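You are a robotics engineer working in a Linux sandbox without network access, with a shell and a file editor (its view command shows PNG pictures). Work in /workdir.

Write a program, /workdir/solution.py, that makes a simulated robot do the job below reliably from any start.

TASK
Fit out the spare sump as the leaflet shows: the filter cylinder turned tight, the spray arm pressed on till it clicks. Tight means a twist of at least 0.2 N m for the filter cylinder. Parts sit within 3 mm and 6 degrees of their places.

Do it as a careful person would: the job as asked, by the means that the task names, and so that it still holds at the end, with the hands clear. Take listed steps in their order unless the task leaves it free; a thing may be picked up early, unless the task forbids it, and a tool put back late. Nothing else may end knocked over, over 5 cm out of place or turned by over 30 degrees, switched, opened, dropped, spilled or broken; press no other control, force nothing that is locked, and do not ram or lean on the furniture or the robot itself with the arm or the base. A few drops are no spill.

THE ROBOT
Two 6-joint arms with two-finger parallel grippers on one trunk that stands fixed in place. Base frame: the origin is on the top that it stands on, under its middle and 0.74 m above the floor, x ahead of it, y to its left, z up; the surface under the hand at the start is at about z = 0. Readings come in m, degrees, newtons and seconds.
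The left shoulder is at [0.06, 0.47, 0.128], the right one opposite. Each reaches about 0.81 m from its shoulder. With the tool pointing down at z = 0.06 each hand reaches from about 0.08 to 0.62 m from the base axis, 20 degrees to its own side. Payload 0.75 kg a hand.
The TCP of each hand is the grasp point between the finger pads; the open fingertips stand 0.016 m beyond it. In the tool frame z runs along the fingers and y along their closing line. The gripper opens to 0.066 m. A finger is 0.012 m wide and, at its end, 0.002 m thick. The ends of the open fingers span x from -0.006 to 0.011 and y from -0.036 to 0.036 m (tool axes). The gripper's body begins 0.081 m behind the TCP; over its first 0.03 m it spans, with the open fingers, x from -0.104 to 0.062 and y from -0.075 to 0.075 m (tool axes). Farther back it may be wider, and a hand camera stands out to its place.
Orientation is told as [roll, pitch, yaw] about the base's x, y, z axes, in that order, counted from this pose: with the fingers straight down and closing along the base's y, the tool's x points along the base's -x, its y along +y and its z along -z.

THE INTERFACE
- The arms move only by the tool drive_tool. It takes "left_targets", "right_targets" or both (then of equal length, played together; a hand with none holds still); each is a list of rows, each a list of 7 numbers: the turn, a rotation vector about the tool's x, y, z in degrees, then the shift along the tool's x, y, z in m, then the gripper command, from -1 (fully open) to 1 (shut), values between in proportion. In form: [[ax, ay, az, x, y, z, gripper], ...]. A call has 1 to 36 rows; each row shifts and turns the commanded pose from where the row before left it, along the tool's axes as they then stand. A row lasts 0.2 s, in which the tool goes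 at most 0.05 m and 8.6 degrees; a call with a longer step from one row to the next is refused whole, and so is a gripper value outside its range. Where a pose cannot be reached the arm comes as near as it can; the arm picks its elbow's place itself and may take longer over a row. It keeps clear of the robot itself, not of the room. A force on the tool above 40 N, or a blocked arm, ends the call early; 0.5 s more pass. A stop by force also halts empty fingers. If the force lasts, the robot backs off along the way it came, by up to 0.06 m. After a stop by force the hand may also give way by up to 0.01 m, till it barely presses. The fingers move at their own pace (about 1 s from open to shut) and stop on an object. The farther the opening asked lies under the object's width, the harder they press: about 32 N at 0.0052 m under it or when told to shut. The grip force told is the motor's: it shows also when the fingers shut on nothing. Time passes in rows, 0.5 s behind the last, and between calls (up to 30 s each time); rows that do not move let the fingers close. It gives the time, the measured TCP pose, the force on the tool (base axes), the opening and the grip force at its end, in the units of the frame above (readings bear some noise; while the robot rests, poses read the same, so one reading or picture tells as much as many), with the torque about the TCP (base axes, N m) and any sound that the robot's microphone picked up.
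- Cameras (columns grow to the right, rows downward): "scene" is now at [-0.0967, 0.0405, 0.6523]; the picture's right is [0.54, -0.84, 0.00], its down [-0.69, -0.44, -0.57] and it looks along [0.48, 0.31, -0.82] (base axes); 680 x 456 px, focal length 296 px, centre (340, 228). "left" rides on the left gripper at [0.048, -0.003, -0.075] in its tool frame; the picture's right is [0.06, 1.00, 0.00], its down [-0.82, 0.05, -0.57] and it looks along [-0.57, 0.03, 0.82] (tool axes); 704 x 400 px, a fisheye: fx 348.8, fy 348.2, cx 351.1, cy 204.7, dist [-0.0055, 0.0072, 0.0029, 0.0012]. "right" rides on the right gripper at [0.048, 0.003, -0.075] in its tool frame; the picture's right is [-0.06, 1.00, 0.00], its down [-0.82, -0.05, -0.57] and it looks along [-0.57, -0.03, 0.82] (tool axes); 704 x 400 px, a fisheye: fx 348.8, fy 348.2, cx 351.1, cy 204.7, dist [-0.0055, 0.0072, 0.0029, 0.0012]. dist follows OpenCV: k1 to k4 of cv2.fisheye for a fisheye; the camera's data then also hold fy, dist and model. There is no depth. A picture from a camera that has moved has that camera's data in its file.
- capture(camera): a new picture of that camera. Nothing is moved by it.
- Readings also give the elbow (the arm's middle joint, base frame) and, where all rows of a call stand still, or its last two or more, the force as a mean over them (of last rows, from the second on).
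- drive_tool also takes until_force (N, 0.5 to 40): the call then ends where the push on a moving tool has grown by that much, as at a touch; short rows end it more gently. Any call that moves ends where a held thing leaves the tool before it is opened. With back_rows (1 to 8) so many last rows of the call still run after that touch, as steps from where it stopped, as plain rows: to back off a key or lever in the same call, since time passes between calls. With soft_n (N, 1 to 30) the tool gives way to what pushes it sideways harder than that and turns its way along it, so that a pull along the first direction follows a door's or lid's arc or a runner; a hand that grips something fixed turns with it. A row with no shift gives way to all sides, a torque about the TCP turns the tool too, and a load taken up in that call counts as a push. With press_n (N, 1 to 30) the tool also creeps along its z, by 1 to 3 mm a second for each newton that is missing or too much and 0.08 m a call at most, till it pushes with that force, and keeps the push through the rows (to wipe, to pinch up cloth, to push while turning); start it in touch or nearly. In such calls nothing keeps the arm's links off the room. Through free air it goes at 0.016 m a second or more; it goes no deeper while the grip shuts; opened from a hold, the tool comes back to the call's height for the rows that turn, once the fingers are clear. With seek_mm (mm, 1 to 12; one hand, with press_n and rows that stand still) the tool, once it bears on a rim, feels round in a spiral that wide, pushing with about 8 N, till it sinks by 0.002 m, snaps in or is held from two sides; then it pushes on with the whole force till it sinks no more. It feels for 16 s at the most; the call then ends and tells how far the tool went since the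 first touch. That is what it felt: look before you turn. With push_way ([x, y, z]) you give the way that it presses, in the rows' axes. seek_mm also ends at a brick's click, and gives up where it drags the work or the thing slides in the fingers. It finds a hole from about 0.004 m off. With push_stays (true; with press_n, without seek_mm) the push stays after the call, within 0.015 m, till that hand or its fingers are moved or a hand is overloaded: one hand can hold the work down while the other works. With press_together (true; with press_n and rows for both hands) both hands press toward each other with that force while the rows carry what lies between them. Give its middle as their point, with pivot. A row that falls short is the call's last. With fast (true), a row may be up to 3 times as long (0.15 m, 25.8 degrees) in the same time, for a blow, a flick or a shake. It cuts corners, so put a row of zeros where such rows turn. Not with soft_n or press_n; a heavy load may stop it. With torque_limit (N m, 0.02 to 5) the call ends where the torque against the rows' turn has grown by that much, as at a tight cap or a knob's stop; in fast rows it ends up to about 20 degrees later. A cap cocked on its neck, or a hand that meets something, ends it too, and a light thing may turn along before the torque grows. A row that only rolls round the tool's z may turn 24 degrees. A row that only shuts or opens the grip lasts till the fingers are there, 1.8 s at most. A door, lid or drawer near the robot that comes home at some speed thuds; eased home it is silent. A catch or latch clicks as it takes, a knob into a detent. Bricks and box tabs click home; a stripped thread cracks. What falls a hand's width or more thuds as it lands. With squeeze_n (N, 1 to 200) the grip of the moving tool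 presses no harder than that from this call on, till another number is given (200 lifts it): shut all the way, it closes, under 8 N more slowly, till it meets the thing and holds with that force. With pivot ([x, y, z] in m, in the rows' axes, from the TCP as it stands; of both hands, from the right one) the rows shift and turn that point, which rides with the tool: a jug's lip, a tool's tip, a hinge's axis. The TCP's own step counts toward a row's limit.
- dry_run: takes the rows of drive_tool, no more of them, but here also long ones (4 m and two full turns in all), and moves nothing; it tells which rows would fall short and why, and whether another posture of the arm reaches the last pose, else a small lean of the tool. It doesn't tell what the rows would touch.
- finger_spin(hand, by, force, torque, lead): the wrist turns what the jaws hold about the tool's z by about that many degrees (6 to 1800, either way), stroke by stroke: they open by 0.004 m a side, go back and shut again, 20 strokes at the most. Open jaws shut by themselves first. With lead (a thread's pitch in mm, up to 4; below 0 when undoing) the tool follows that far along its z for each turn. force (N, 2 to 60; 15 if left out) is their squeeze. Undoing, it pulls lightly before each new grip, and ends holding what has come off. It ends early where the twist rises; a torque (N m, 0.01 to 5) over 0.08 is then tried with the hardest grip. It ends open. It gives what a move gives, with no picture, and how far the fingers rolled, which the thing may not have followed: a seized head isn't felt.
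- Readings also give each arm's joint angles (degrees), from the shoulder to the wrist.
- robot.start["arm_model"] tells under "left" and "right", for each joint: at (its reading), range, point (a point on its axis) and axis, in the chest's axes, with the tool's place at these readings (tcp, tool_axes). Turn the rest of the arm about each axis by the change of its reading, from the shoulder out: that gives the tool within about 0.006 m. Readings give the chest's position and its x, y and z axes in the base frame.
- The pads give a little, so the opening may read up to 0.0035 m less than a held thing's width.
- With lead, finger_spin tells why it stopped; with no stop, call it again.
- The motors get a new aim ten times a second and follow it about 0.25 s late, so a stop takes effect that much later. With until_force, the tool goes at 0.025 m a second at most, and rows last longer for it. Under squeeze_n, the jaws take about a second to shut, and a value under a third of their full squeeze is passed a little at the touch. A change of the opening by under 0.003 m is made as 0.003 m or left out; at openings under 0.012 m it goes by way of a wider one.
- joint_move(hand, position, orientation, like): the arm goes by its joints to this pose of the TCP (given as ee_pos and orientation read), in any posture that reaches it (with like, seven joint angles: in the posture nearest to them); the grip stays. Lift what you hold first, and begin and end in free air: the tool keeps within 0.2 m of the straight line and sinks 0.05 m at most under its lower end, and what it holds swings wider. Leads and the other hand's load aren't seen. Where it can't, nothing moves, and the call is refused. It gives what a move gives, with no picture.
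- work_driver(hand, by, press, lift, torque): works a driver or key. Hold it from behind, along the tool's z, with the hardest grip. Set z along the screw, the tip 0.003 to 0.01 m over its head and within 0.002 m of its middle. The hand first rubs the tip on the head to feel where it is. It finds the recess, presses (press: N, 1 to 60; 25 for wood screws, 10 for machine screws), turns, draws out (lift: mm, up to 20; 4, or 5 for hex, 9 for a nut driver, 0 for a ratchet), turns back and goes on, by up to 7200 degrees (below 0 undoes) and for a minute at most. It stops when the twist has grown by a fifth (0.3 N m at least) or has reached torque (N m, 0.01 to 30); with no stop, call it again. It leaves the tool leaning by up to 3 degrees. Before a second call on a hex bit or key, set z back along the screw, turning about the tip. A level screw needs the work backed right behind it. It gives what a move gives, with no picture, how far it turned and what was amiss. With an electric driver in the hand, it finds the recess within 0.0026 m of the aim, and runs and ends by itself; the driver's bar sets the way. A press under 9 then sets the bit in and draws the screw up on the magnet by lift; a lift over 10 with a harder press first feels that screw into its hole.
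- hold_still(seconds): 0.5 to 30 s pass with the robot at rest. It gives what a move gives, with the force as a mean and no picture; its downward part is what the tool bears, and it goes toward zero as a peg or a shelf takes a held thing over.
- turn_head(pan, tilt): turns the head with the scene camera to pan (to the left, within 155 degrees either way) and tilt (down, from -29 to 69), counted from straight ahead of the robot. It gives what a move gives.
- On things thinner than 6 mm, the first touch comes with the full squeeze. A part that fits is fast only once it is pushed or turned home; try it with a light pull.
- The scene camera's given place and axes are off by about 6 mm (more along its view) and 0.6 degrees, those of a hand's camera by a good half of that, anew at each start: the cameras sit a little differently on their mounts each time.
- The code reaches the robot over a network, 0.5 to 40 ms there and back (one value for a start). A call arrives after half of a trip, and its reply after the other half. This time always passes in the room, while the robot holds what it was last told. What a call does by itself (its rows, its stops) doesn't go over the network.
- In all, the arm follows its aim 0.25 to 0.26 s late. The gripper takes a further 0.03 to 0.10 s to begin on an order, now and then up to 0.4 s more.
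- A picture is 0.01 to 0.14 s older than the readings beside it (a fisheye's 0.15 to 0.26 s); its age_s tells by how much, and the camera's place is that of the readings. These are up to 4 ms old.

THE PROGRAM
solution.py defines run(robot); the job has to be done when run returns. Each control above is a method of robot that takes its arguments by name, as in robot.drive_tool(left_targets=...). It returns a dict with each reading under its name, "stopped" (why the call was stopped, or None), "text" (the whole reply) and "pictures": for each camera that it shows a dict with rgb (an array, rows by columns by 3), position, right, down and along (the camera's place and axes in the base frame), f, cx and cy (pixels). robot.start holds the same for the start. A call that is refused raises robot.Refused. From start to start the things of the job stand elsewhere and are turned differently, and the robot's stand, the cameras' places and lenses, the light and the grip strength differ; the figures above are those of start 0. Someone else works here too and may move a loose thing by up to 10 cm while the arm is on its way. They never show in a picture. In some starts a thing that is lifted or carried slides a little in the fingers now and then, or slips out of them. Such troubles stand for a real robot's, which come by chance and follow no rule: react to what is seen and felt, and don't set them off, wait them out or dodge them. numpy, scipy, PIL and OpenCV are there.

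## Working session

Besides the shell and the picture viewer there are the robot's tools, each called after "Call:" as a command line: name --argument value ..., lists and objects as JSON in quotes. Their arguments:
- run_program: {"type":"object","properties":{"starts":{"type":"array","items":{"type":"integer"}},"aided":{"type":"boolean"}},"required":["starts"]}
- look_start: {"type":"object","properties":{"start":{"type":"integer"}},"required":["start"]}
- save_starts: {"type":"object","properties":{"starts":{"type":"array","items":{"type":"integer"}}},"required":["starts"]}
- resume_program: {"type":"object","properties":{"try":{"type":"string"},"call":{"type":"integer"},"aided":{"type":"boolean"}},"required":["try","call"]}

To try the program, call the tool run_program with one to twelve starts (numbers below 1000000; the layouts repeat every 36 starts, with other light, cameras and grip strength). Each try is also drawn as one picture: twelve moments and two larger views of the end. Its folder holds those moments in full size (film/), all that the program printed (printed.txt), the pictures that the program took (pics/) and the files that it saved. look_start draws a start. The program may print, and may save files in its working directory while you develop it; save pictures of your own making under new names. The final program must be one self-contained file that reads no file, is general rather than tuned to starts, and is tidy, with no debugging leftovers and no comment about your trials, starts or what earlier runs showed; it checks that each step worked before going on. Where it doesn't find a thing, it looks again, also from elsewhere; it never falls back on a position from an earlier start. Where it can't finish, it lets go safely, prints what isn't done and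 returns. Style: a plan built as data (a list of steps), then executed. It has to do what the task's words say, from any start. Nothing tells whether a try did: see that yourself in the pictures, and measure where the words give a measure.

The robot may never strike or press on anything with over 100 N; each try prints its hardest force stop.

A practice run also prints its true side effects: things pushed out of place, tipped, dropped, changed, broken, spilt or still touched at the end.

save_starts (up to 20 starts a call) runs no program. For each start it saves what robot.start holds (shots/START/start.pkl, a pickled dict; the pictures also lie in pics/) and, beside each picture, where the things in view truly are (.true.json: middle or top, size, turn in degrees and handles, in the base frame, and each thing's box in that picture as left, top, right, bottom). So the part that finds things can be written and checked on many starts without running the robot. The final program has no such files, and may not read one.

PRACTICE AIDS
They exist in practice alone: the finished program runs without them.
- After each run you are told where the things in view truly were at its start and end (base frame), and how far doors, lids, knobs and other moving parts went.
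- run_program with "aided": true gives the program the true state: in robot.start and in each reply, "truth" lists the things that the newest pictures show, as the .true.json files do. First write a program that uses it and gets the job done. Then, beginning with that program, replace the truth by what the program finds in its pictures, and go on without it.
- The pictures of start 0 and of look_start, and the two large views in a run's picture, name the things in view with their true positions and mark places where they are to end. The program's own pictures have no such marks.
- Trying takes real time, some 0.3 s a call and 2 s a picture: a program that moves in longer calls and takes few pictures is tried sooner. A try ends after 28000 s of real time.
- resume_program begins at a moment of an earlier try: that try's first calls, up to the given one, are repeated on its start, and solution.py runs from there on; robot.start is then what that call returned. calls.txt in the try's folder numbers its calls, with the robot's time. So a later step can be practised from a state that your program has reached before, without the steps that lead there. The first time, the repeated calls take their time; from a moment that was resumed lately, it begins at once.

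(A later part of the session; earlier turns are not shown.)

```bash
cd /workdir && cat src/a_head.py src/b_*.py src/c_*.py
```

```text
"""Fit out the spare sump: screen, filter cylinder, strainer basket, bearing ring, spray arm.

The head camera finds the parts roughly. The hand cameras then fit edge models of the parts,
which gives their place relative to the fingers and also calibrates the arms' joint readings.
Lengths are in metres, angles in radians, and a pose is a 4 x 4 matrix in the base frame.
"""
import re
from contextlib import suppress
from dataclasses import dataclass
from functools import reduce
from typing import Callable

import cv2
import numpy as np
from scipy.ndimage import map_coordinates, maximum_filter
from scipy.spatial import cKDTree
from scipy.spatial.transform import Rotation

DEG = np.pi / 180
UP = np.array([0.0, 0.0, 1.0])
ON_TABLE = np.eye(6)[:, [0, 1, 5]]    # the nudges that keep a thing resting as it does


class Trouble(Exception):
    """A step did not work as it should."""


# ---------------------------------------------------------------- poses

def turn(vector):
    return Rotation.from_rotvec(vector).as_matrix()


def turn_vector(matrix):
    return Rotation.from_matrix(matrix).as_rotvec()


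def pose(place=(0, 0, 0), axes=None):
    out = np.eye(4)
    out[:3, 3] = place
    if axes is not None:
        out[:3, :3] = axes
    return out


def upright(x, y, z=0.0, yaw=0.0):
    return pose((x, y, z), turn(UP * yaw))


def squared(axes):
    u, _, v = np.linalg.svd(axes)
    return u @ v


def inverse(t):
    return pose(-t[:3, :3].T @ t[:3, 3], t[:3, :3].T)


def carry(t, points):
    return np.asarray(points) @ t[:3, :3].T + t[:3, 3]


def nudged(t, step):
    """The pose shifted by step[:3] and turned in place by step[3:], in base axes."""
    return pose(t[:3, 3] + step[:3], turn(step[3:]) @ t[:3, :3])


def raised(t, height):
    return pose(t[:3, 3] + UP * height, t[:3, :3])


def backed(tool, distance):
    return tool @ pose((0, 0, -distance))


def offset(start, end):
    """The step for which nudged(start, step) is end."""
    return np.r_[end[:3, 3] - start[:3, 3], turn_vector(end[:3, :3] @ start[:3, :3].T)]


def slid(start, end):
    """The pose nearest to the end that sliding on the table leads to from the start."""
    axes = end[:3, :3] @ start[:3, :3].T
    yaw = np.arctan2(axes[1, 0] - axes[0, 1], axes[0, 0] + axes[1, 1])
    return nudged(start, ON_TABLE @ np.r_[end[:2, 3] - start[:2, 3], yaw])


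def shifted_nudge(lever):
    """The matrix that turns a nudge of a body into that of a point riding on it at this lever."""
    out = np.eye(6)
    out[:3, 3:] = np.cross(np.eye(3), lever).T
    return out


def spread(*deviations):
    return np.diag(np.square(deviations))


def yaw_of(t):
    return np.arctan2(t[1, 0], t[0, 0])


def bearing(start, end):
    return np.arctan2(end[1] - start[1], end[0] - start[0])


def lean_of(t):
    return np.arccos(np.clip(t[2, 2], -1, 1))


def toppled(t):
    return lean_of(t) > 60 * DEG


def wrapped(angle, period=2 * np.pi):
    return (angle + period / 2) % period - period / 2


def length(vector):
    return np.linalg.norm(vector, axis=-1)


def unit(vector):
    return vector / (length(vector)[..., None] + 1e-12)


def grid(*axes):
    return np.stack(np.meshgrid(*axes, indexing="ij"), -1).reshape(-1, len(axes))


def span(half, step):
    count = int(np.ceil(half / step - 1e-9))
    return np.arange(-count, count + 1) * step


def yawings(half, step):
    """Turns about the vertical, as rotation vectors."""
    return UP * span(half, step)[:, None]


def block(*sides, step=0.015):
    """Points all through a box, given its (low, high) along each axis."""
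    return grid(*(np.linspace(low, high, int(np.ceil((high - low) / step)) + 1) for low, high in sides))
# ---------------------------------------------------------------- what the parts look like

CHANNELS = np.array([[1 / 3, 1 / 3, 1 / 3], [-1, 0, 1], [1, 0, 0], [0, 0, 1]], np.float32)
LIGHT, BLUENESS, RED, BLUE = range(4)
RISES, FALLS, EITHER = 1, -1, 0        # what the channel does outward across an edge
FAR, FLANK, NEAR, ALL = -1, 0, 1, 2    # on which side of the thing it shows, seen from above
EDGE = np.dtype([("at", float, 3), ("along", float, 3), ("out", float, 3),
                 ("channel", int), ("sign", int), ("side", int)])


def edge_points(at, along, out, channel, sign, side):
    points = np.zeros(len(at), EDGE)
    points["at"], points["along"], points["out"] = at, along, out
    points["channel"], points["sign"], points["side"] = channel, sign, side
    return points


def circle(radius, z, channel, sign, side=ALL, x=0.0, y=0.0, count=40, keep=None):
    angle = (np.arange(count) + 0.5) * 2 * np.pi / count
    out = np.c_[np.cos(angle), np.sin(angle), np.zeros(count)]
    if keep is not None:
        out = out[keep(out)]
    return edge_points(radius * out + (x, y, z), np.cross(UP, out), out, channel, sign, side)


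def line(start, end, out, channel, sign, side=ALL, count=10):
    at = np.linspace(start, end, count + 2)[1:-1]
    return edge_points(at, unit(at[-1] - at[0]), unit(np.array(out, float)), channel, sign, side)


def flanks(radius, low, high, channel, sign, count):
    """Points all over a cylinder's wall, of which those on its outline will show."""
    points = np.concatenate([circle(radius, z, channel, sign, FLANK, count=70)
                             for z in np.linspace(low, high, count + 2)[1:-1]])
    points["along"] = UP
    return points


def beyond_both(first, second):
    """The signed distance from a solid, given those from two of its faces that meet squarely."""
    outside = np.hypot(np.maximum(first, 0), np.maximum(second, 0))
    return outside + np.minimum(np.maximum(first, second), 0)


@dataclass
class Drum:
    """An upright solid cylinder with round holes (x, y, radius) through it."""
    radius: float
    low: float
    high: float
    x: float = 0.0
    y: float = 0.0
    holes: tuple = ()

    def hides(self, points, eye, grow):
        ray = eye - points
        rise = np.where(abs(ray[:, 2]) < 1e-9, 1e-9, ray[:, 2])
        ends = (np.array([[self.low - grow], [self.high + grow]]) - points[:, 2]) / rise
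        first, last = np.clip(ends.min(0), 0, 1), np.clip(ends.max(0), 0, 1)
        start, ray = points[:, :2], ray[:, :2]
        closest = (((self.x, self.y) - start) * ray).sum(1) / ((ray ** 2).sum(1) + 1e-12)
        closest = start + np.clip(closest, first, last)[:, None] * ray
        hit = (last > first) & (length(closest - (self.x, self.y)) < self.radius + grow)
        for x, y, radius in self.holes:
            widest = np.maximum(*(length(start + s[:, None] * ray - (x, y)) for s in (first, last)))
            hit &= widest > radius - grow
        return hit

    def distance(self, points):
        aside = length(points[..., :2] - (self.x, self.y)) - self.radius
        above = np.maximum(points[..., 2] - self.high, self.low - points[..., 2])
        return beyond_both(aside, above)

    def corners(self):
        rims = (circle(self.radius, z, 0, 0, x=self.x, y=self.y, count=8 + int(300 * self.radius))
                for z in (self.low, self.high))
        return np.concatenate([rim["at"] for rim in rims])


@dataclass
class Card:
    """A card that stands on the y axis and leans back, with the space beneath it."""
    half_width: float
    deep: float
    high: float
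    foot: float

    def before(self, points):
        return points @ unit(np.array([-self.high, 0, self.deep]))

    def hides(self, points, eye, grow):
        behind, ahead = -self.before(points), self.before(eye)
        crossing = points + (eye - points) * (behind / (behind + ahead + 1e-12))[:, None]
        return ((behind > 0.001) & (abs(crossing[:, 1]) < self.half_width + grow)
                & (crossing[:, 2] < self.high + grow))

    def distance(self, points):
        x, y, z = np.moveaxis(points, -1, 0)
        outside = np.max([self.before(points), x - self.deep, z - self.high], 0)
        return beyond_both(outside, abs(y) - self.half_width)

    def corners(self):
        side = (0, 0), (self.deep, self.high), (self.foot, 0)
        return np.array([(x, way * self.half_width, z) for x, z in side for way in (1, -1)])


@dataclass(eq=False)
class Shape:
    """A thing in its own frame: the origin under its middle, z up."""
    name: str
    edges: np.ndarray
    solids: list
    period: float = 0.0    # the turn after which it looks the same; 0 if it is round
    leans: tuple = ()      # at which it comes to rest when it topples over
    toppled_edges: np.ndarray = None

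    def __post_init__(self):
        self.edges = np.concatenate(self.edges)
        self.toppled_edges = np.concatenate(self.toppled_edges or [self.edges])
        self.height = max(solid.high for solid in self.solids)
        self.corners = np.concatenate([solid.corners() for solid in self.solids])
        self.radius = length(self.corners[:, :2]).max()
        self.rests = [np.eye(4)]
        for lean in self.leans:
            axes = turn((0, lean, 0)) @ turn(UP * 90 * DEG)
            foot = (-np.sin(lean) * self.height / 2, 0, -(self.corners @ axes[2]).min())
            self.rests.append(pose(foot, axes))

    def headings(self, place, step):
        """Turns about the vertical that cover all the ways in which it can look as it rests."""
        lying = abs(place[2, 2]) < 0.9
        return yawings(np.pi if lying else self.period / 2, step)

    def lowest(self, place):
        return carry(place, self.corners)[:, 2].min()

    def distance(self, place, points):
        local = carry(inverse(place), points)
        return np.min([solid.distance(local) for solid in self.solids], 0)


# The sump's and the screen's x axis runs from the spindle to the bore.
BORE_X, SPINDLE_X = 0.04, -0.04
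BORE_FLOOR, DISH_FLOOR, RIM_TOP, SHOULDER, SPINDLE_TOP = 0.022, 0.072, 0.0785, 0.116, 0.145
NOZZLES = [(way * x, way * y) for way in (1, -1)
           for x, y in ((0.045, 0.004), (0.072, -0.004), (0.098, 0.003), (0.124, -0.002))]

SUMP = Shape("sump", [
    circle(0.096, RIM_TOP, BLUENESS, FALLS, FAR, count=120),
    circle(0.0266, DISH_FLOOR, LIGHT, RISES, x=BORE_X, count=60),
    circle(0.0266, BORE_FLOOR + 0.0004, LIGHT, RISES, x=BORE_X),
    circle(0.0074, SPINDLE_TOP, LIGHT, RISES, x=SPINDLE_X, count=30),
    circle(0.0154, SHOULDER, LIGHT, EITHER, x=SPINDLE_X, count=24),
], [
    Drum(0.096, 0.0, DISH_FLOOR, holes=((BORE_X, 0, 0.0266),)),
    Drum(0.096, DISH_FLOOR, RIM_TOP, holes=((0, 0, 0.090),)),
    Drum(0.0154, DISH_FLOOR, SHOULDER, x=SPINDLE_X),
    Drum(0.011, SHOULDER, SPINDLE_TOP, x=SPINDLE_X),
    *(Drum(0.026, 0.0, 0.012, x, y) for x, y in grid((-0.078, 0.078), (-0.063, 0.063))),
], 2 * np.pi)

SCREEN = Shape("flat filter screen", [
    circle(0.0885, 0.002, RED, RISES, count=90),
    circle(0.083, 0.002, BLUE, FALLS, count=90),
    circle(0.0267, 0.002, BLUENESS, RISES, x=BORE_X),
    circle(0.0234, 0.0202, LIGHT, RISES, FAR, x=SPINDLE_X, count=60),
    circle(0.0182, 0.0202, BLUE, RISES, FAR, x=SPINDLE_X, count=60),
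    circle(0.0182, 0.0202, BLUE, EITHER, NEAR, x=SPINDLE_X),
], [
    Drum(0.0885, 0.0, 0.002, holes=((BORE_X, 0, 0.0267), (SPINDLE_X, 0, 0.0182))),
    Drum(0.0234, 0.002, 0.0202, x=SPINDLE_X, holes=((SPINDLE_X, 0, 0.0182),)),
], 2 * np.pi)

CYLINDER = Shape("filter cylinder", [
    circle(0.0292, 0.067, BLUENESS, FALLS, FAR, count=60),
    circle(0.0292, 0.0512, BLUENESS, FALLS, NEAR, count=60),
    circle(0.0223, 0.067, BLUE, RISES, count=60),
    circle(0.0226, 0.0518, RED, FALLS, FAR),
    circle(0.0225, 0.0067, RED, RISES, FAR, count=60),
], [
    Drum(0.0257, 0.0, 0.0512, holes=((0, 0, 0.0224),)),
    Drum(0.0292, 0.0512, 0.067, holes=((0, 0, 0.0224),)),
], leans=(86 * DEG, 180 * DEG), toppled_edges=[
    circle(0.0292, 0.067, BLUENESS, FALLS, FAR, count=60),
    circle(0.0292, 0.0512, BLUENESS, FALLS, NEAR, count=60),
    circle(0.0255, 0.0512, BLUENESS, RISES, FAR),
    flanks(0.0292, 0.0512, 0.067, BLUENESS, FALLS, count=6),
    circle(0.0257, 0.0, RED, RISES, NEAR, count=60),
    flanks(0.0257, 0.0, 0.0067, RED, RISES, count=2),
])

BASKET = Shape("strainer basket", [
    circle(0.026, 0.0405, BLUE, FALLS, FAR, count=60),
    circle(0.026, 0.0385, BLUE, FALLS, NEAR, count=60),
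    circle(0.0176, 0.0405, BLUE, RISES),
    circle(0.0191, 0.0, BLUE, FALLS, NEAR, count=60),
    *(line((-0.02, y, 0.055), (0.02, y, 0.055), (0, y, 0), BLUE, FALLS, count=14)
      for y in (0.0058, -0.0058)),
    *(line((x, -0.005, 0.055), (x, 0.005, 0.055), (x, 0, 0), BLUE, FALLS, FAR, count=6)
      for x in (0.0198, -0.0198)),
], [
    Drum(0.0191, 0.0, 0.0385),
    Drum(0.026, 0.0385, 0.0405),
    *(Drum(0.0056, 0.0405, 0.055, x=x) for x in np.linspace(-0.016, 0.016, 7)),
], np.pi, leans=(80 * DEG, 143 * DEG), toppled_edges=[
    circle(0.026, 0.0405, BLUE, FALLS, FAR, count=60),
    circle(0.026, 0.0385, BLUE, FALLS, NEAR, count=60),
    circle(0.0191, 0.0, BLUE, FALLS, NEAR, count=60),
    flanks(0.0191, 0.0, 0.0385, BLUE, FALLS, count=12),
])

RING = Shape("bearing ring", [
    circle(0.0187, 0.012, RED, RISES, FAR, count=50),
    circle(0.0187, 0.0, RED, RISES, NEAR, count=50),
    circle(0.0116, 0.012, RED, FALLS, NEAR, count=24),
    circle(0.0118, 0.0, RED, FALLS, FAR, count=24),
], [Drum(0.0187, 0.0, 0.012, holes=((0, 0, 0.0116),))])

SPRAY_ARM = Shape("spray arm", [
    circle(0.024, 0.0227, BLUENESS, FALLS, FAR, keep=lambda out: abs(out[:, 1]) > 0.75),
    circle(0.024, 0.0, BLUENESS, FALLS, NEAR, keep=lambda out: abs(out[:, 1]) > 0.75),
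    circle(0.024, 0.0227, LIGHT, EITHER),
    *(circle(0.0044, 0.017, BLUENESS, FALLS, x=x, y=y, count=10) for x, y in NOZZLES),
    *(line((0.03 * a, 0.018 * b, 0.0148), (0.12 * a, 0.0123 * b, 0.0148), (0, b, 0),
           BLUENESS, FALLS, FAR, count=12) for a in (1, -1) for b in (1, -1)),
], [
    Drum(0.024, 0.0, 0.0227),
    *(Drum(0.0195 - 0.06 * abs(x), 0.003, 0.015, x=x) for x in np.linspace(-0.124, 0.124, 18)),
], np.pi)

LEAFLET = Shape("leaflet", [
    line((0, -0.21, 0), (0, 0.21, 0), (-1, 0, 0), BLUENESS, FALLS, count=24),
    line((0.151, -0.21, 0.265), (0.151, 0.21, 0.265), (0.5, 0, 0.87), LIGHT, FALLS, count=14),
    *(line((0, y, 0), (0.151, y, 0.265), (0, y, 0), BLUE, FALLS, count=16) for y in (0.21, -0.21)),
], [Card(0.21, 0.151, 0.265, 0.193)], 2 * np.pi)


def finger_shape(gap):
    """The outline of both fingertips in the tool frame, as the hand's own camera sees it."""
    edges = []
    for way in (1, -1):
        outer, corner, inner, outer_root, inner_root = (
            (x, way * (gap / 2 + y), z) for x, y, z in (
                (0.0085, 0.0017, 0.016), (0.0084, 0.0001, 0.016), (-0.0015, 0.0001, 0.016),
                (0.0157, 0.0172, -0.02), (-0.0179, 0.0046, -0.03)))
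        edges += [line(outer, outer_root, (1, 0.3 * way, 0.3), LIGHT, RISES, count=16),
                  line(corner, inner, (0, -way, 0.3), LIGHT, RISES, count=8),
                  line(inner, inner_root, (-0.3, -way, 0), LIGHT, RISES, count=16)]
    return Shape("fingers", edges, [Drum(0.0, 0.0, 0.0)])


# One finger as two convex pieces (blade and knuckle); y counts outward from its pad.
FINGER_PIECES = [
    np.array([(0.0085, 0, 0.016), (0.0085, 0.0017, 0.016), (-0.0015, 0, 0.016),
              (0.0187, 0.024, -0.035), (-0.030, 0.008, -0.064), (0.0, 0.04, -0.06)]),
    np.array([(x, y, z) for x, z in ((0.02, -0.03), (0.027, -0.036), (0.031, -0.045), (0.03, -0.07),
                                     (0.0, -0.07)) for y in (0.004, 0.033)]),
]

# The room that the hand takes up, in the tool frame.
FINGER_POINTS = np.concatenate([
    np.linspace((0.0085, 0.002, 0.016), (0.0187, 0.024, -0.035), 5),
    np.linspace((-0.0015, 0.002, 0.016), (-0.030, 0.01, -0.064), 6),
    np.linspace((0.02, 0.006, -0.03), (0.02, 0.033, -0.03), 3),
    block((0.0, 0.03), (0.004, 0.033), (-0.075, -0.042)),
])
HAND_POINTS = np.concatenate([
    block((-0.022, 0.022), (-0.075, 0.075), (-0.1, -0.081), step=0.022),     # rail
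    block((0.038, 0.062), (-0.011, 0.011), (-0.088, -0.064), step=0.024),    # camera
    block((-0.106, -0.04), (-0.023, 0.023), (-0.15, -0.09), step=0.03),      # housing opposite it
    block((-0.03, 0.03), (-0.03, 0.03), (-0.22, -0.085), step=0.03),         # motor and wrist
])
FOREARM_RADIUS = 0.035


def finger_points(gap):
    finger = FINGER_POINTS + (0, gap / 2, 0)
    return np.r_[finger, finger * (1, -1, 1)]


def headroom(tool, gap):
    """How far the hand could still go down before it comes too near the table."""
    return min(carry(tool, HAND_POINTS)[:, 2].min() - 0.01,
               carry(tool, finger_points(gap))[:, 2].min() + 0.001)
# ---------------------------------------------------------------- fitting shapes to pictures

UNTURNED = np.zeros((1, 3))


@dataclass
class Fit:
    pose: np.ndarray
    information: np.ndarray    # what the edges tell about a nudge of the pose
    support: float             # the share of the expected edges that was found
    count: int                 # how many edge points were found

    @property
    def good(self):
        return self.support > 0.45 and self.count >= 20


class View:
    """One picture, the camera's pose, and what is known to stand in the way."""

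    def __init__(self, picture):
        axes = squared(np.array([picture["right"], picture["down"], picture["along"]]).T)
        self.camera = pose(picture["position"], axes)
        self.focal = np.array([picture["f"], picture.get("fy", picture["f"])])
        self.centre = np.array([picture["cx"], picture["cy"]]) - 0.5
        self.fisheye = picture["dist"] if picture.get("model") == "fisheye" else None
        self.rgb = picture["rgb"].astype(np.float32)
        exposure = 110 / max(np.percentile(self.rgb.mean(2), 70), 20)
        planes = np.moveaxis(self.rgb @ CHANNELS.T * exposure, 2, 0).astype(np.float32)
        self.sharp = np.array([cv2.GaussianBlur(plane, (0, 0), 0.7) for plane in planes])
        soft = 1.0 if self.fisheye is None else 1.8
        self.soft = np.array([cv2.GaussianBlur(plane, (0, 0), soft) for plane in planes])
        self.usable = np.zeros(self.rgb.shape[:2], bool)
        self.usable[3:-3, 3:-3] = True

    def project(self, points):
        local = (np.asarray(points) - self.camera[:3, 3]) @ self.camera[:3, :3]
        if self.fisheye is None:
            return local[..., :2] / np.maximum(local[..., 2:], 1e-3) * self.focal + self.centre
        aside = np.hypot(local[..., 0], local[..., 1]) + 1e-12
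        angle = np.arctan2(aside, local[..., 2])
        bent = angle * np.polyval([*self.fisheye[::-1], 1], np.minimum(angle, 1.6) ** 2)
        return local[..., :2] * (bent / aside)[..., None] * self.focal + self.centre

    def index(self, pixels):
        rows, columns = self.usable.shape
        return (np.clip(np.rint(pixels[..., 1]), 0, rows - 1).astype(int),
                np.clip(np.rint(pixels[..., 0]), 0, columns - 1).astype(int))

    def cover(self, corners, margin):
        """Leave out the part of the picture that this convex body takes up."""
        ribs = np.linspace(corners[:, None], corners[None, :], 9).reshape(9, -1, 3)
        outline = np.clip(self.project(ribs), -3000, 3000).round().astype(np.int32)
        mask = np.zeros(self.usable.shape, np.uint8)
        count = len(corners)
        for a in range(count):
            for b in range(a):
                for c in range(b):
                    sides = [outline[:, i * count + j] for i, j in ((a, b), (b, c), (c, a))]
                    cv2.fillPoly(mask, [np.concatenate(sides)], 1)
        self.usable &= cv2.dilate(mask, np.ones((2 * margin + 1,) * 2, np.uint8)) == 0

    def shown_edges(self, shape, place, others):
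        """The shape's edge points that nothing hides, with their pixels and outward normals."""
        edges = shape.toppled_edges if toppled(place) else shape.edges
        eye = carry(inverse(place), self.camera[:3, 3])
        facing = (unit((eye - edges["at"])[:, :2]) * edges["out"][:, :2]).sum(1)
        side = np.sign(facing * (eye[2] - edges["at"][:, 2])) * (abs(facing) > 0.045)
        edges = edges[(edges["side"] == ALL) | (edges["side"] == side)]
        shown = np.ones(len(edges), bool)
        for solid in shape.solids:
            shown &= ~solid.hides(edges["at"], eye, -0.0006)
        for other, other_place in others:
            points = carry(inverse(other_place) @ place, edges["at"])
            eye = carry(inverse(other_place), self.camera[:3, 3])
            for solid in other.solids:
                hidden = solid.hides(points, eye, 0.0012)
                touching = solid.distance(points) < 0.0012
                shown &= ~np.where(touching, solid.hides(points, eye, -0.0006), hidden)
        edges = edges[shown]
        pixels, ahead, outside = (self.project(carry(place, edges["at"] + 1e-4 * step))
                                  for step in (0, edges["along"], edges["out"]))
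        normals = unit(ahead - pixels)[:, ::-1] * (-1, 1)
        normals *= np.sign(((outside - pixels) * normals).sum(1))[:, None]
        return edges, pixels, normals

    def scores(self, shape, place, shifts, others=()):
        """How well the shape's outline matches the picture at each shift of its place."""
        edges, _, normals = self.shown_edges(shape, place, others)
        signed = np.flatnonzero(edges["sign"] != EITHER)
        signed = signed[::max(1, len(signed) // 70)]
        edges, across = edges[signed], normals[signed] * (1.3 if self.fisheye is None else 2.5)
        pixels = self.project(carry(place, edges["at"]) + shifts[:, None])
        outer, inner = (self.soft[(edges["channel"], *self.index(pixels + way * across))]
                        for way in (1, -1))
        usable = self.usable[self.index(pixels)]
        match = np.clip(edges["sign"] * (outer - inner) / 20, -0.6, 1) * usable
        return match.sum(1) / (0.7 * usable.sum(1) + 0.3 * len(edges) + 4)

    def search(self, shape, place, reach, depth=0.0, turns=UNTURNED, others=()):
        """For each turn the best matching pose within reach and its score, the very best first."""
        middle = carry(place, UP * shape.height / 2)
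        sight = middle - self.camera[:3, 3]
        stride = length(sight) / self.focal[0] * (1.2 if self.fisheye is None else 4)
        across = unit(np.cross(sight, self.camera[:3, 0]))
        axes = np.array([unit(np.cross(across, sight)), across, unit(sight)]) if depth else np.eye(3)
        shifts = grid(span(reach, stride), span(reach, stride), span(depth, 0.006)) @ axes
        found = []
        for axes in turn(turns):
            turned = pose(middle, axes) @ pose(-middle) @ place
            scores = self.scores(shape, turned, shifts, others)
            found.append((pose(shifts[scores.argmax()]) @ turned, scores.max()))
        return sorted(found, key=lambda item: -item[1])

    def find_edges(self, edges, pixels, normals, reach):
        """For each point: how far along its normal the nearest strong step lies, and its height."""
        steps = np.arange(-reach - 1.5, reach + 1.6, 0.5)
        channel = np.repeat(edges["channel"][:, None], len(steps), 1)
        profile = 0
        for aside in (-1.2, 0, 1.2):
            at = ((pixels + aside * normals[:, ::-1] * (-1, 1))[:, None]
                  + steps[:, None] * normals[:, None])
            profile = profile + map_coordinates(
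                self.sharp, [channel, at[..., 1], at[..., 0]], order=1, mode="nearest") / 3
        slope = profile[:, 2:] - profile[:, :-2]
        slope = np.where(edges["sign"][:, None] == EITHER, abs(slope), slope * edges["sign"][:, None])
        before, middle, after, steps = slope[:, :-2], slope[:, 1:-1], slope[:, 2:], steps[2:-2]
        peaks = np.where((middle >= before) & (middle >= after), middle, 0)
        best = (np.sqrt(np.maximum(peaks, 0)) * np.exp(-0.8 * (steps / reach) ** 2)).argmax(1)
        before, height, after = (a[np.arange(len(best)), best] for a in (before, peaks, after))
        fraction = 0.25 * (before - after) / np.minimum(before - 2 * height + after, -1e-6)
        return steps[best] + np.clip(fraction, -0.25, 0.25), height

    def refine(self, shape, place, doubt, others=(), expected=None, reaches=(8, 6, 4, 3, 2, 2)):
        """Move the shape until its edges lie on those in the picture.

        doubt: the covariance of the nudge from the expected pose to the true one.
        """
        expected = place if expected is None else expected
        belief = np.linalg.inv(doubt)
        stiffness = belief / 4    # slack while the edges are being paired, taken up at the end
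        spin = np.r_[0, 0, 0, place[:3, 2]] * (0 if shape.period and not toppled(place) else 1000)
        for reach in reaches:
            edges, pixels, normals = self.shown_edges(shape, place, others)
            usable = self.usable[self.index(pixels)]
            if reach > 3:
                usable &= edges["sign"] != EITHER
            if usable.sum() < 8:
                return Fit(place, np.zeros((6, 6)), 0.0, 0)
            edges, pixels, normals = edges[usable], pixels[usable], normals[usable]
            distance, height = self.find_edges(edges, pixels, normals, reach)
            found = pixels + distance[:, None] * normals
            trust = np.clip((height - 1.2) / 5, 0, 1) * self.usable[self.index(found)]
            for _ in range(4):
                points = carry(place, edges["at"])
                pixels = self.project(points)
                miss = ((found - pixels) * normals).sum(1)
                slope = np.stack([((self.project(points + 1e-5 * axis) - pixels) * normals).sum(1)
                                  for axis in np.eye(3)], 1) / 1e-5
                slope = np.c_[slope, np.cross(points - place[:3, 3], slope)]
                weight = trust / (1 + (miss / (0.3 * reach)) ** 2) ** 2 / (0.4 * reach) ** 2
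                information = slope.T @ (slope * weight[:, None])
                pull = slope.T @ (weight * miss) + stiffness @ offset(place, expected)
                held_back = information + stiffness + np.outer(spin, spin)
                place = nudged(place, np.linalg.solve(held_back, pull))
        pull = (information + stiffness) @ offset(expected, place)
        place = nudged(expected, np.linalg.solve(information + belief, pull))
        tolerance = max(1.0, 0.0005 * np.median(length(slope[:, :3])))
        matched = (abs(miss) < tolerance) & (trust > 0.1)
        signed = edges["sign"] != EITHER
        return Fit(place, information, matched[signed].sum() / max(signed.sum(), 1), matched.sum())

    def confirm(self, shape, expected, rivals, doubt, others):
        """The pose fitted from the expected one, unless a rival start fits clearly better."""
        best = self.refine(shape, expected, doubt, others)
        to_beat = 1.15 * best.count
        for start, _ in rivals[:3]:
            fit = self.refine(shape, start, doubt, others, expected)
            if fit.support > 0.65 and fit.count > to_beat:
                best, to_beat = fit, fit.count
        return best.pose if best.good else None

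    def find_askew(self, shape, guess, reach, turns, others):
        """The pose of a thing near the guess that doesn't rest squarely on the table, or None."""
        leans = grid(span(20 * DEG, 10 * DEG), span(20 * DEG, 10 * DEG), [0.0])
        doubt = spread(*[0.01] * 3, *[10 * DEG] * 3)
        fits = [self.refine(shape, start, doubt, others)
                for rough, _ in self.search(shape, guess, reach, 0.012, turns, others)[:2]
                for start, _ in self.search(shape, rough, 0.008, 0.012, leans, others)[:3]]
        fit = max(fits, key=lambda fit: fit.count)
        return fit.pose if fit.good and fit.support > 0.7 else None
```

```bash
cd /workdir && cat src/d_*.py src/e_*.py src/f_*.py
```

```text
# ---------------------------------------------------------------- the arms' geometry

MOVING_JOINTS = [0, 1, 3, 4, 5, 6]
ELBOW = 2
TOOL_DOWN = np.diag([-1.0, 1.0, -1.0])
EASY_POSTURE = np.array([0, 10, 75, 0, 95, 0]) * DEG
LONGEST_REACH = 0.597    # from the shoulder to the wrist, with the elbow still bent
WRIST_BEHIND = 0.2


def hand_axes(yaw, tilt=0.0):
    """Fingers down, turned about the vertical, then tipped forward about their closing line."""
    return turn(UP * yaw) @ TOOL_DOWN @ turn((0, -tilt, 0))


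class Linkage:
    """Forward and inverse kinematics of one arm."""

    def __init__(self, start, side):
        model = start["arm_model"][side]
        chest = pose(start["chest position"], np.array(start["chest axes"]).T)
        self.home = np.radians(model["at"])[MOVING_JOINTS]
        self.limits = np.radians(model["range"])[MOVING_JOINTS]
        self.points = carry(chest, np.array(model["point"])[MOVING_JOINTS])
        self.axes = unit(np.array(model["axis"])[MOVING_JOINTS] @ chest[:3, :3].T)
        self.tool = chest @ pose(model["tcp"], squared(np.array(model["tool_axes"]).T))
        self.shoulder = self.points[1]

    def forward(self, joints):
        """The tool's pose, its nudge for a turn of each joint, and where the joints are."""
        link, links = np.eye(4), []
        for point, turned in zip(self.points, turn(self.axes * (joints - self.home)[:, None])):
            links.append(link)
            link = link @ pose(point - turned @ point, turned)
        tool, links = link @ self.tool, np.array(links)
        axes = (links[:, :3, :3] @ self.axes[..., None])[..., 0]
        points = (links[:, :3, :3] @ self.points[..., None])[..., 0] + links[:, :3, 3]
        return tool, np.c_[np.cross(axes, tool[:3, 3] - points), axes].T, points

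    def solve(self, target, joints):
        """The joint angles near the given ones that reach the target, or None."""
        for _ in range(25):
            tool, slope, _ = self.forward(joints)
            miss = offset(tool, target)
            if length(miss) < 1e-5:
                return joints
            step = slope.T @ np.linalg.solve(slope @ slope.T + 1e-5 * np.eye(6), miss)
            joints = joints + step * min(1, 0.5 / abs(step).max())
        return None

    def posture(self, target):
        """The elbow-up joint angles that reach the target well within their ranges, or None."""
        wrist = backed(target, WRIST_BEHIND)[:3, 3]
        if length(wrist - self.shoulder) > LONGEST_REACH:
            return None
        joints = EASY_POSTURE.copy()
        joints[0] = bearing(self.shoulder, wrist) * self.axes[0, 2]
        tool, slope, _ = self.forward(joints)
        joints[5] = offset(tool, target)[3:] @ slope[3:, 5]
        joints = self.solve(target, joints)
        if joints is None:
            return None
        joints = wrapped(joints)
        spare = np.minimum(joints - self.limits[:, 0], self.limits[:, 1] - joints)
        return joints if spare.min() > 8 * DEG and joints[ELBOW] > 25 * DEG else None
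# ---------------------------------------------------------------- moving an arm

WIDEST = 0.066
SHUT = 0.0
JITTER = np.array([0.05, 0.05, 0.08, 0.1, 0.1, 0.2]) * DEG
SLACK_DOUBT = np.array([1.2, 1.2, 1.2, 2.5, 2.0, 2.0]) * DEG
MODEL_DOUBT = spread(*[0.0013] * 3, *[0.4 * DEG] * 3)
IMPLAUSIBLE = 5.0 ** 2    # standard deviations, squared
PAD_MIDDLE = (0.003, 0, 0.008)
STRAINED = 22.0
TOUCH = 4.5    # newtons beyond the joints' friction


@dataclass
class Load:
    """What the fingers hold."""
    shape: Shape
    place: np.ndarray    # in the tool frame
    width: float


class Arm:
    """One arm with its gripper and camera. Poses are true ones, as well as they are known.

    The joints stand off their readings by a slack. It is estimated, together with the sump's
    place as this arm sees it, by a Kalman filter that every fitted picture feeds.
    """

    def __init__(self, robot, side):
        self.robot, self.side = robot, side
        self.linkage = Linkage(robot.start, side)
        self.slack = np.zeros(6)
        self.sump = None
        self.doubt = spread(*SLACK_DOUBT, 0.015, 0.015, 5 * DEG)
        self.heading = np.zeros(6)
        self.opening = WIDEST
        self.load = None
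        self.mounts = []
        self.drags = [1.5] * 5    # upward forces that were read on the way down through free air
        self.heard_click = False
        self.take_reading(robot.start)
        self.aim = self.told_tool    # the commanded pose

    def take_reading(self, reply):
        told = {key[len(self.side) + 1:]: value for key, value in reply.items()
                if key.startswith(self.side)}
        axes = Rotation.from_euler("xyz", told["orientation"], degrees=True).as_matrix()
        self.told_tool = pose(told["ee_pos"], axes @ TOOL_DOWN)
        joints = np.radians(told["joint angles"])[MOVING_JOINTS]
        finer = self.linkage.solve(self.told_tool, joints)
        self.told_joints = joints if finer is None else finer
        self.gap = told["finger_gap"]
        self.force, self.torque = np.array(told["ft_force"]), np.array(told["torque"])
        self.reply = reply
        self.heard_click |= bool(re.search(r"heard:.*(snap|click)", reply["text"]))

    @property
    def joints(self):
        return self.told_joints + self.slack

    @property
    def tool(self):
        return self.linkage.forward(self.joints)[0]

    def drive(self, steps, **options):
        """Play these steps, each a pose relative to the one before."""
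        grip = float(np.clip(1 - 2 * self.opening / WIDEST, -1, 1))
        rows = [[*np.degrees(turn_vector(step[:3, :3])).tolist(), *step[:3, 3].tolist(), grip]
                for step in steps]
        self.aim = reduce(np.matmul, steps, self.aim)
        for first in range(0, len(rows), 36):
            targets = {self.side + "_targets": rows[first:first + 36]}
            self.take_reading(self.robot.drive_tool(**targets, **options))
            if self.reply["stopped"]:
                self.aim, self.heading = self.told_tool, np.zeros(6)
                break
        self.check_load()
        if self.reply["stopped"] and not options:
            raise Trouble(f"the {self.side} arm was stopped ({self.reply['stopped']})")

    def check_load(self):
        if self.load is not None and self.gap < self.load.width - 0.005:
            name, self.load = self.load.shape.name, None
            raise Trouble(f"the {name} slipped out of the fingers")

    def follow(self, path):
        """Go through these close-set postures, each joint's aim leading it by its stiction."""
        joints = self.joints
        reach = length(self.tool[:2, 3] - self.linkage.shoulder[:2])
        stiction = np.array([0.26, 0.04 + 1.2 * reach, 0.28, 0.08, 0.12, 0.24]) * DEG
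        aims = []
        for ahead in (joints, *path):
            moving = abs(ahead - joints) > JITTER
            self.heading, joints = np.where(moving, np.sign(ahead - joints), self.heading), ahead
            aims.append(self.linkage.forward(joints - self.slack + self.heading * stiction)[0])
        self.drive([inverse(before) @ after for before, after in zip(aims, aims[1:])])

    def move(self, target, stride=0.02):
        """Take the tool to the target along a straight line."""
        start, path = self.tool, [self.joints]
        way = offset(start, target)
        count = max(length(way[:3]) / stride, length(way[3:]) / min(6 * DEG, 5 * stride))
        for share in np.linspace(0, 1, int(count) + 2)[1:]:
            path.append(self.linkage.solve(nudged(start, share * way), path[-1]))
            if path[-1] is None:
                raise Trouble(f"the {self.side} arm can't reach that far")
        self.follow(path[1:])

    def lift(self, height):
        """Raise the tool, drawing it in as far as the arm's reach asks for."""
        goal = raised(self.tool, height)
        *outward, rise = backed(goal, WRIST_BEHIND)[:3, 3] - self.linkage.shoulder
        beyond = max(0.0, length(outward) - np.sqrt(LONGEST_REACH ** 2 - rise ** 2))
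        self.move(pose(-beyond * unit(np.r_[outward, 0])) @ goal, 0.01)

    def sweep(self, postures):
        """Close-set postures along straight lines in joint space, from the present one on."""
        path = [self.joints]
        for goal in postures:
            slope = self.linkage.forward((path[-1] + goal) / 2)[1] * (goal - path[-1])
            count = max(length(slope[:3].sum(1)) / 0.025, length(slope[3:].sum(1)) / (5.5 * DEG),
                        abs(goal - path[-1]).max() / (5.5 * DEG))
            path.extend(np.linspace(path[-1], goal, int(count) + 2)[1:])
        return path[1:]

    def settle(self, target, within=0.0007):
        """Correct the hand's pose until the readings say that it has arrived."""
        def miss():
            way = offset(self.tool, target)
            return max(length(way[:2]), abs(way[2]) / 2, length(way[3:]) / 15)

        unstrained = self.aim
        for _ in range(8):
            if miss() > within and length(self.force) < STRAINED:
                self.move(target, 0.01)
        if miss() > 0.004 or (miss() > within and length(self.force) > STRAINED):
            self.go_back(unstrained)
            raise Trouble(f"something is in the {self.side} hand's way")

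    def lower(self, line, floor, step=0.004, leeway=0.0):
        """Go down the vertical of this pose to the floor; True if the hand bears on something first.

        leeway: how far it lets itself be led off the line.
        """
        for _ in range(int((self.tool[2, 3] - floor) / step * 2) + 4):
            aside = (self.tool[:3, 3] - line[:3, 3]) * (1, 1, 0)
            target = pose(aside * min(1.0, leeway / (length(aside) + 1e-9))) @ line
            target[2, 3] = max(self.tool[2, 3] - step, floor - 0.001)
            self.move(target, 0.002)
            if self.force[2] > np.median(self.drags[-9:]) + TOUCH or length(self.force) > STRAINED:
                return True
            self.drags.append(self.force[2])
            if self.tool[2, 3] < floor:
                return False
        return True

    def go_back(self, aim):
        """Return to a pose that was commanded before, which also takes all strain off the arm."""
        way = offset(np.eye(4), inverse(self.aim) @ aim)
        count = int(max(length(way[:3]) / 0.005, length(way[3:]) / (3 * DEG))) + 1
        poses = [nudged(np.eye(4), way * share) for share in np.linspace(0, 1, count + 1)]
        before = self.joints
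        self.drive([inverse(first) @ second for first, second in zip(poses, poses[1:])])
        self.heading = np.where(abs(self.joints - before) > JITTER, np.sign(self.joints - before), 0)

    def set_opening(self, opening):
        self.opening = opening
        self.drive([np.eye(4)] * 3)

    def release(self):
        """Open the fingers just clear of what they hold; gives the pose at which it is left."""
        load, self.load = self.load, None
        place = self.tool @ load.place
        self.set_opening(min(WIDEST, load.width + 0.012))
        return place

    def room_taken(self, joints, gap, load):
        """Points on the hand, its load and the forearm at this posture, with their radii."""
        tool, _, axles = self.linkage.forward(joints)
        points = [HAND_POINTS, finger_points(gap)]
        if load is not None:
            points.append(carry(load.place, load.shape.corners))
        points = carry(tool, np.concatenate(points))
        forearm = np.linspace(axles[ELBOW], axles[4], 12)[4:]
        return np.r_[points, forearm], np.r_[np.zeros(len(points)), [FOREARM_RADIUS] * len(forearm)]

    def picture(self):
        """A view from the hand's camera, taken at rest."""
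        self.take_reading(self.robot.hold_still(seconds=0.5))
        self.check_load()
        view = View(self.robot.capture(camera=self.side)["pictures"][self.side])
        if self.load is None and len(self.mounts) < 4:
            self.find_mount(view)
        view.camera = self.tool @ self.mount
        for piece in FINGER_PIECES:
            for way in (1, -1):
                view.cover(carry(self.tool, (piece + (0, self.gap / 2, 0)) * (1, way, 1)), 4)
        return view

    def find_mount(self, view):
        """Note where the camera truly sits on the hand, from how it sees the open fingers."""
        fingers = finger_shape(self.gap)
        place, _ = view.search(fingers, self.told_tool, 0.012, 0.018)[0]
        fit = view.refine(fingers, place, spread(*[0.005] * 3, *[0.35 * DEG] * 3),
                          expected=self.told_tool)
        if fit.good:
            self.mounts.append(inverse(fit.pose) @ view.camera)
        elif not self.mounts:
            raise Trouble(f"the {self.side} camera doesn't show the fingers")

    @property
    def mount(self):
        first = self.mounts[0]
        return nudged(first, np.median([offset(first, mount) for mount in self.mounts], 0))

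    def sighting(self, place, fixed):
        """How the seen pose of a thing depends on the filter's state, and its covariance."""
        tool, slope, _ = self.linkage.forward(self.joints)
        lever = shifted_nudge(place[:3, 3] - tool[:3, 3])
        link = np.c_[-lever @ slope, ON_TABLE * fixed]
        doubt = link @ self.doubt @ link.T + lever @ MODEL_DOUBT @ lever.T
        if not fixed:
            doubt += ON_TABLE @ spread(0.02, 0.02, 0.3) @ ON_TABLE.T
        return link, doubt

    def learn(self, view, fit, expected, fixed):
        """Feed a fit to the filter; gives the fitted pose as the corrected arm sees it."""
        link, doubt = self.sighting(expected, fixed)
        gain = self.doubt @ link.T @ np.linalg.inv(doubt)
        left_over = np.linalg.inv(fit.information + np.linalg.inv(doubt))
        change = gain @ offset(expected, fit.pose)
        self.doubt = self.doubt - gain @ (doubt - left_over) @ gain.T
        self.slack = self.slack + change[:6]
        if self.sump is not None:
            self.sump = nudged(self.sump, ON_TABLE @ change[6:])
        seen = inverse(view.camera) @ fit.pose
        view.camera = self.tool @ self.mount
        return view.camera @ seen

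    def locate(self, view, shape, guess, reach, others, turns=UNTURNED):
        """The pose of the sump or of a thing that rests on the table near the guess, or None."""
        fixed = shape is SUMP
        blur = np.sqrt(self.sighting(guess, fixed)[1][2, 2])
        fits = []
        for start, _ in view.search(shape, guess, reach, 2 * blur * (blur > 0.003), turns, others)[:5]:
            expected = guess if fixed else slid(guess, start)
            doubt = self.sighting(expected, fixed)[1]
            fits.append((view.refine(shape, start, doubt, others, expected), expected))
        fit, expected = max(fits, key=lambda item: item[0].count)
        way, doubt = offset(expected, fit.pose), self.sighting(expected, fixed)[1]
        if not fit.good or (not fixed and way @ np.linalg.solve(doubt, way) > IMPLAUSIBLE):
            return None
        place = self.learn(view, fit, expected, fixed)
        if not shape.period:
            place = place @ upright(0, 0, 0, -yaw_of(inverse(guess) @ place))
        return place

    def measure_load(self, view, others):
        """Where the load sits in the tool frame, as far as it can slide between flat pads."""
        shape, tool = self.load.shape, self.tool
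        expected = tool @ self.load.place
        to_base = shifted_nudge(expected[:3, 3] - carry(tool, PAD_MIDDLE)) @ np.kron(np.eye(2), tool[:3, :3])
        doubt = to_base @ spread(0.003, 0.0005, 0.003, 0.5 * DEG, 6 * DEG, DEG) @ to_base.T
        swings = tool[:3, 1] * span(30 * DEG, 5 * DEG)[:, None]
        rivals = view.search(shape, expected, 0.016, 0.006, swings, others)
        seen = view.confirm(shape, expected, rivals, doubt, others)
        return None if seen is None else inverse(tool) @ seen
# ---------------------------------------------------------------- the bench

CELL, TILE = 0.004, 0.08
MAP_X, MAP_Y = np.arange(-0.1, 0.85, CELL), np.arange(-0.9, 0.9, CELL)
TILES = grid(np.arange(0.06, 0.72, TILE), span(0.72, TILE), [0.0])
DISH_TILES = grid((-TILE / 2, TILE / 2), (-TILE / 2, TILE / 2), [DISH_FLOOR + 0.002])


def best_apart(found, apart):
    """Of these (pose, score) pairs the best at each place, the very best first."""
    kept = []
    for place, score in sorted(found, key=lambda item: -item[1]):
        if all(length(place[:2, 3] - other[:2, 3]) > apart for other, _ in kept):
            kept.append((place, score))
    return kept


def comb(view, shape, starts, others):
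    """The poses within a tile of these at which the shape's edges match, with scores."""
    def turns(place):
        return yawings(2 * DEG, 2 * DEG) if shape is LEAFLET else shape.headings(place, 20 * DEG)

    rough = [view.search(shape, start, TILE / 2, turns=turns(start))[0] for start in starts]
    fine = [view.search(shape, place, 0.006, turns=turns(place) / 10, others=others)[0]
            for place, _ in best_apart(rough, 0.01)[:16]]
    return best_apart(fine, max(0.02, shape.radius))


class Survey:
    """One picture from the head: where the table is bare and where things may be."""

    def __init__(self, picture):
        self.view = View(picture)
        red, green, blue = np.moveaxis(np.log(cv2.GaussianBlur(self.view.rgb, (0, 0), 0.8) + 4), 2, 0)
        tints = np.dstack([red - blue, red - 2 * green + blue, green])
        middle = grid(np.arange(0.05, 0.5, 0.01), span(0.35, 0.01), [0])
        wood = np.median(tints[self.view.index(self.view.project(middle))], 0)
        warmth, redness, light = np.moveaxis(tints - wood, 2, 0)
        self.bare = (warmth > -0.17) & (warmth < 0.5) & (abs(redness) < 0.2) & (light > -1.1)

    def sample(self, mask, points):
        return (mask & self.view.usable)[self.view.index(self.view.project(points))]

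    def find(self, shape, others, fallen=False):
        """The shape's likely poses with their scores; if it has fallen, also odd ones."""
        if shape in (SUMP, SCREEN, SPRAY_ARM):
            turns = yawings(4 * DEG, DEG) if shape is SPRAY_ARM else yawings(np.pi, 6 * DEG)
            return best_apart([self.view.search(shape, place, 0.012, turns=turns, others=others)[0]
                               for place in self.blobs(shape)], 0.03)
        patch = grid(span(TILE, CELL), span(TILE, CELL), [0.0])
        tiles = [tile for tile in TILES if 0.05 < self.sample(self.bare, tile + patch).mean() < 0.999]
        if fallen:
            tiles += list(carry(dict(others)[SUMP], DISH_TILES))
        rests = shape.rests if fallen else shape.rests[:1]
        return comb(self.view, shape, [pose(tile) @ rest for tile in tiles for rest in rests], others)

    def blobs(self, shape):
        """The poses at which a large shape's outline best fits something that isn't table."""
        height = {SUMP: DISH_FLOOR, SCREEN: 0.001, SPRAY_ARM: 0.012}[shape]
        taken = self.sample(~self.bare, grid(MAP_X, MAP_Y, [height])).reshape(len(MAP_X), -1)
        steps = span(shape.radius + 0.02, CELL)
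        yaws = np.arange(0, np.pi, 5 * DEG) if shape is SPRAY_ARM else [0.0]
        scores = []
        for yaw in yaws:
            distance = shape.distance(upright(0, 0, 0, yaw), grid(steps, steps, [height]))
            inside, beside = distance <= 0, abs(distance - 0.009) < 0.006
            outline = (inside / inside.sum() - beside / beside.sum()).reshape(len(steps), -1)
            scores.append(cv2.filter2D(taken.astype(np.float32), -1, outline))
        best = np.max(scores, 0)
        peaks = np.argwhere(best == maximum_filter(best, 9))
        return [upright(MAP_X[i], MAP_Y[j], 0, yaws[np.argmax([score[i, j] for score in scores])])
                for i, j in peaks[np.argsort(-best[tuple(peaks.T)])[:10]]]

    def clutter(self, things):
        """Points that whatever is neither table nor one of these things might take up."""
        known = np.zeros(self.bare.shape, np.uint8)
        for shape, place in things:
            pixels = self.view.project(carry(place, shape.corners)).round().astype(np.int32)
            cv2.fillConvexPoly(known, cv2.convexHull(pixels), 1)
        unknown = ~self.bare & (cv2.dilate(known, np.ones((9, 9), np.uint8)) == 0)
        unknown = cv2.morphologyEx(unknown.astype(np.uint8), cv2.MORPH_OPEN, np.ones((3, 3))) > 0
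        columns = grid(MAP_X[::2], MAP_Y[::2], np.arange(0.0, 0.2, 0.01)).reshape(-1, 20, 3)
        return columns[np.cumprod(self.sample(unknown, columns), 1) > 0]


class Bench:
    """What is known to stand where, kept in line with what the working hand last saw."""

    def __init__(self):
        self.leaflets = []
        self.places = {}
        self.fitted = []
        self.empty_spots = []    # (shape, x and y in the survey) where a hand found nothing
        self.clutter = None
        self.shift = np.zeros(3)

    def things(self, without=None):
        return ([(LEAFLET, place) for place in self.leaflets]
                + [(shape, place) for shape, place in self.places.items() if shape is not without])

    def update(self, survey):
        """Find the leaflets, the sump and the loose parts in a picture from the head."""
        survey.view.camera[:3, 3] += self.shift
        self.leaflets = [place for place, score in survey.find(LEAFLET, []) if score > 0.5]
        self.places = {shape: place for shape, place in self.places.items()
                       if shape is SUMP or shape in self.fitted}
        for shape in (SUMP, SCREEN, SPRAY_ARM, CYLINDER, BASKET, RING):
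            for fallen, least in ((False, 0.7), (True, 0.55)):
                if shape not in self.places and (shape is SUMP or SUMP in self.places):
                    self.choose(shape, survey.find(shape, self.things(), fallen), least)
        self.clutter = cKDTree(survey.clutter(self.things()) - self.shift)

    def choose(self, shape, found, least):
        """Note the likeliest of these (pose, score) pairs, if it is likely enough."""
        def merit(place, score):
            far = 0.0 if shape is SUMP else length(place[:2, 3] - self.places[SUMP][:2, 3])
            tried = sum(length(place[:3, 3] - self.shift - spot) < 0.03
                        for other, spot in self.empty_spots if other is shape)
            middle = carry(place, [UP * shape.height / 2])
            inside = any(other.distance(spot, middle) < 0.004 for other, spot in self.things())
            return score - 0.5 * max(0.0, far - 0.3) - 0.15 * tried - inside

        best = max(found, key=lambda item: merit(*item), default=None)
        if best is not None and merit(*best) > least:
            self.places[shape] = best[0]

    def found_at(self, shape, place):
        """Note a pose that a hand saw. A small difference is the hand's, so all else goes along."""
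        step = (place[:3, 3] - self.places[shape][:3, 3]) * (1, 1, 0)
        if shape is not SUMP:
            step *= min(1.0, 0.02 / (length(step) + 1e-9))
        self.shift = self.shift + step
        self.leaflets = [pose(step) @ leaflet for leaflet in self.leaflets]
        self.places = {other: pose(step) @ before for other, before in self.places.items()}
        self.places[shape] = place

    def missed_at(self, shape):
        self.empty_spots.append((shape, self.places.pop(shape)[:3, 3] - self.shift))

    def distances(self, points, without=None):
        """How far each point is from the nearest thing, up to 0.1 m."""
        nearest = np.minimum(self.clutter.query(points - self.shift, distance_upper_bound=0.1)[0], 0.1)
        for shape, place in self.things(without):
            close = length(points[:, :2] - place[:2, 3]) < shape.radius + 0.1
            if close.any():
                nearest[close] = np.minimum(nearest[close], shape.distance(place, points[close]))
        return nearest

    def crowding(self, arm, joints, gap, without=None, load=None):
        """A cost that grows steeply as the arm at this posture comes near anything."""
        points, radii = arm.room_taken(joints, gap, load)
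        may_go_low = np.arange(len(points)) >= len(HAND_POINTS)
        clear = np.minimum(self.distances(points, without), points[:, 2] + 0.025 * may_go_low) - radii
        return 4 * np.exp(-np.sort(clear)[:8] / 0.006).mean()
```

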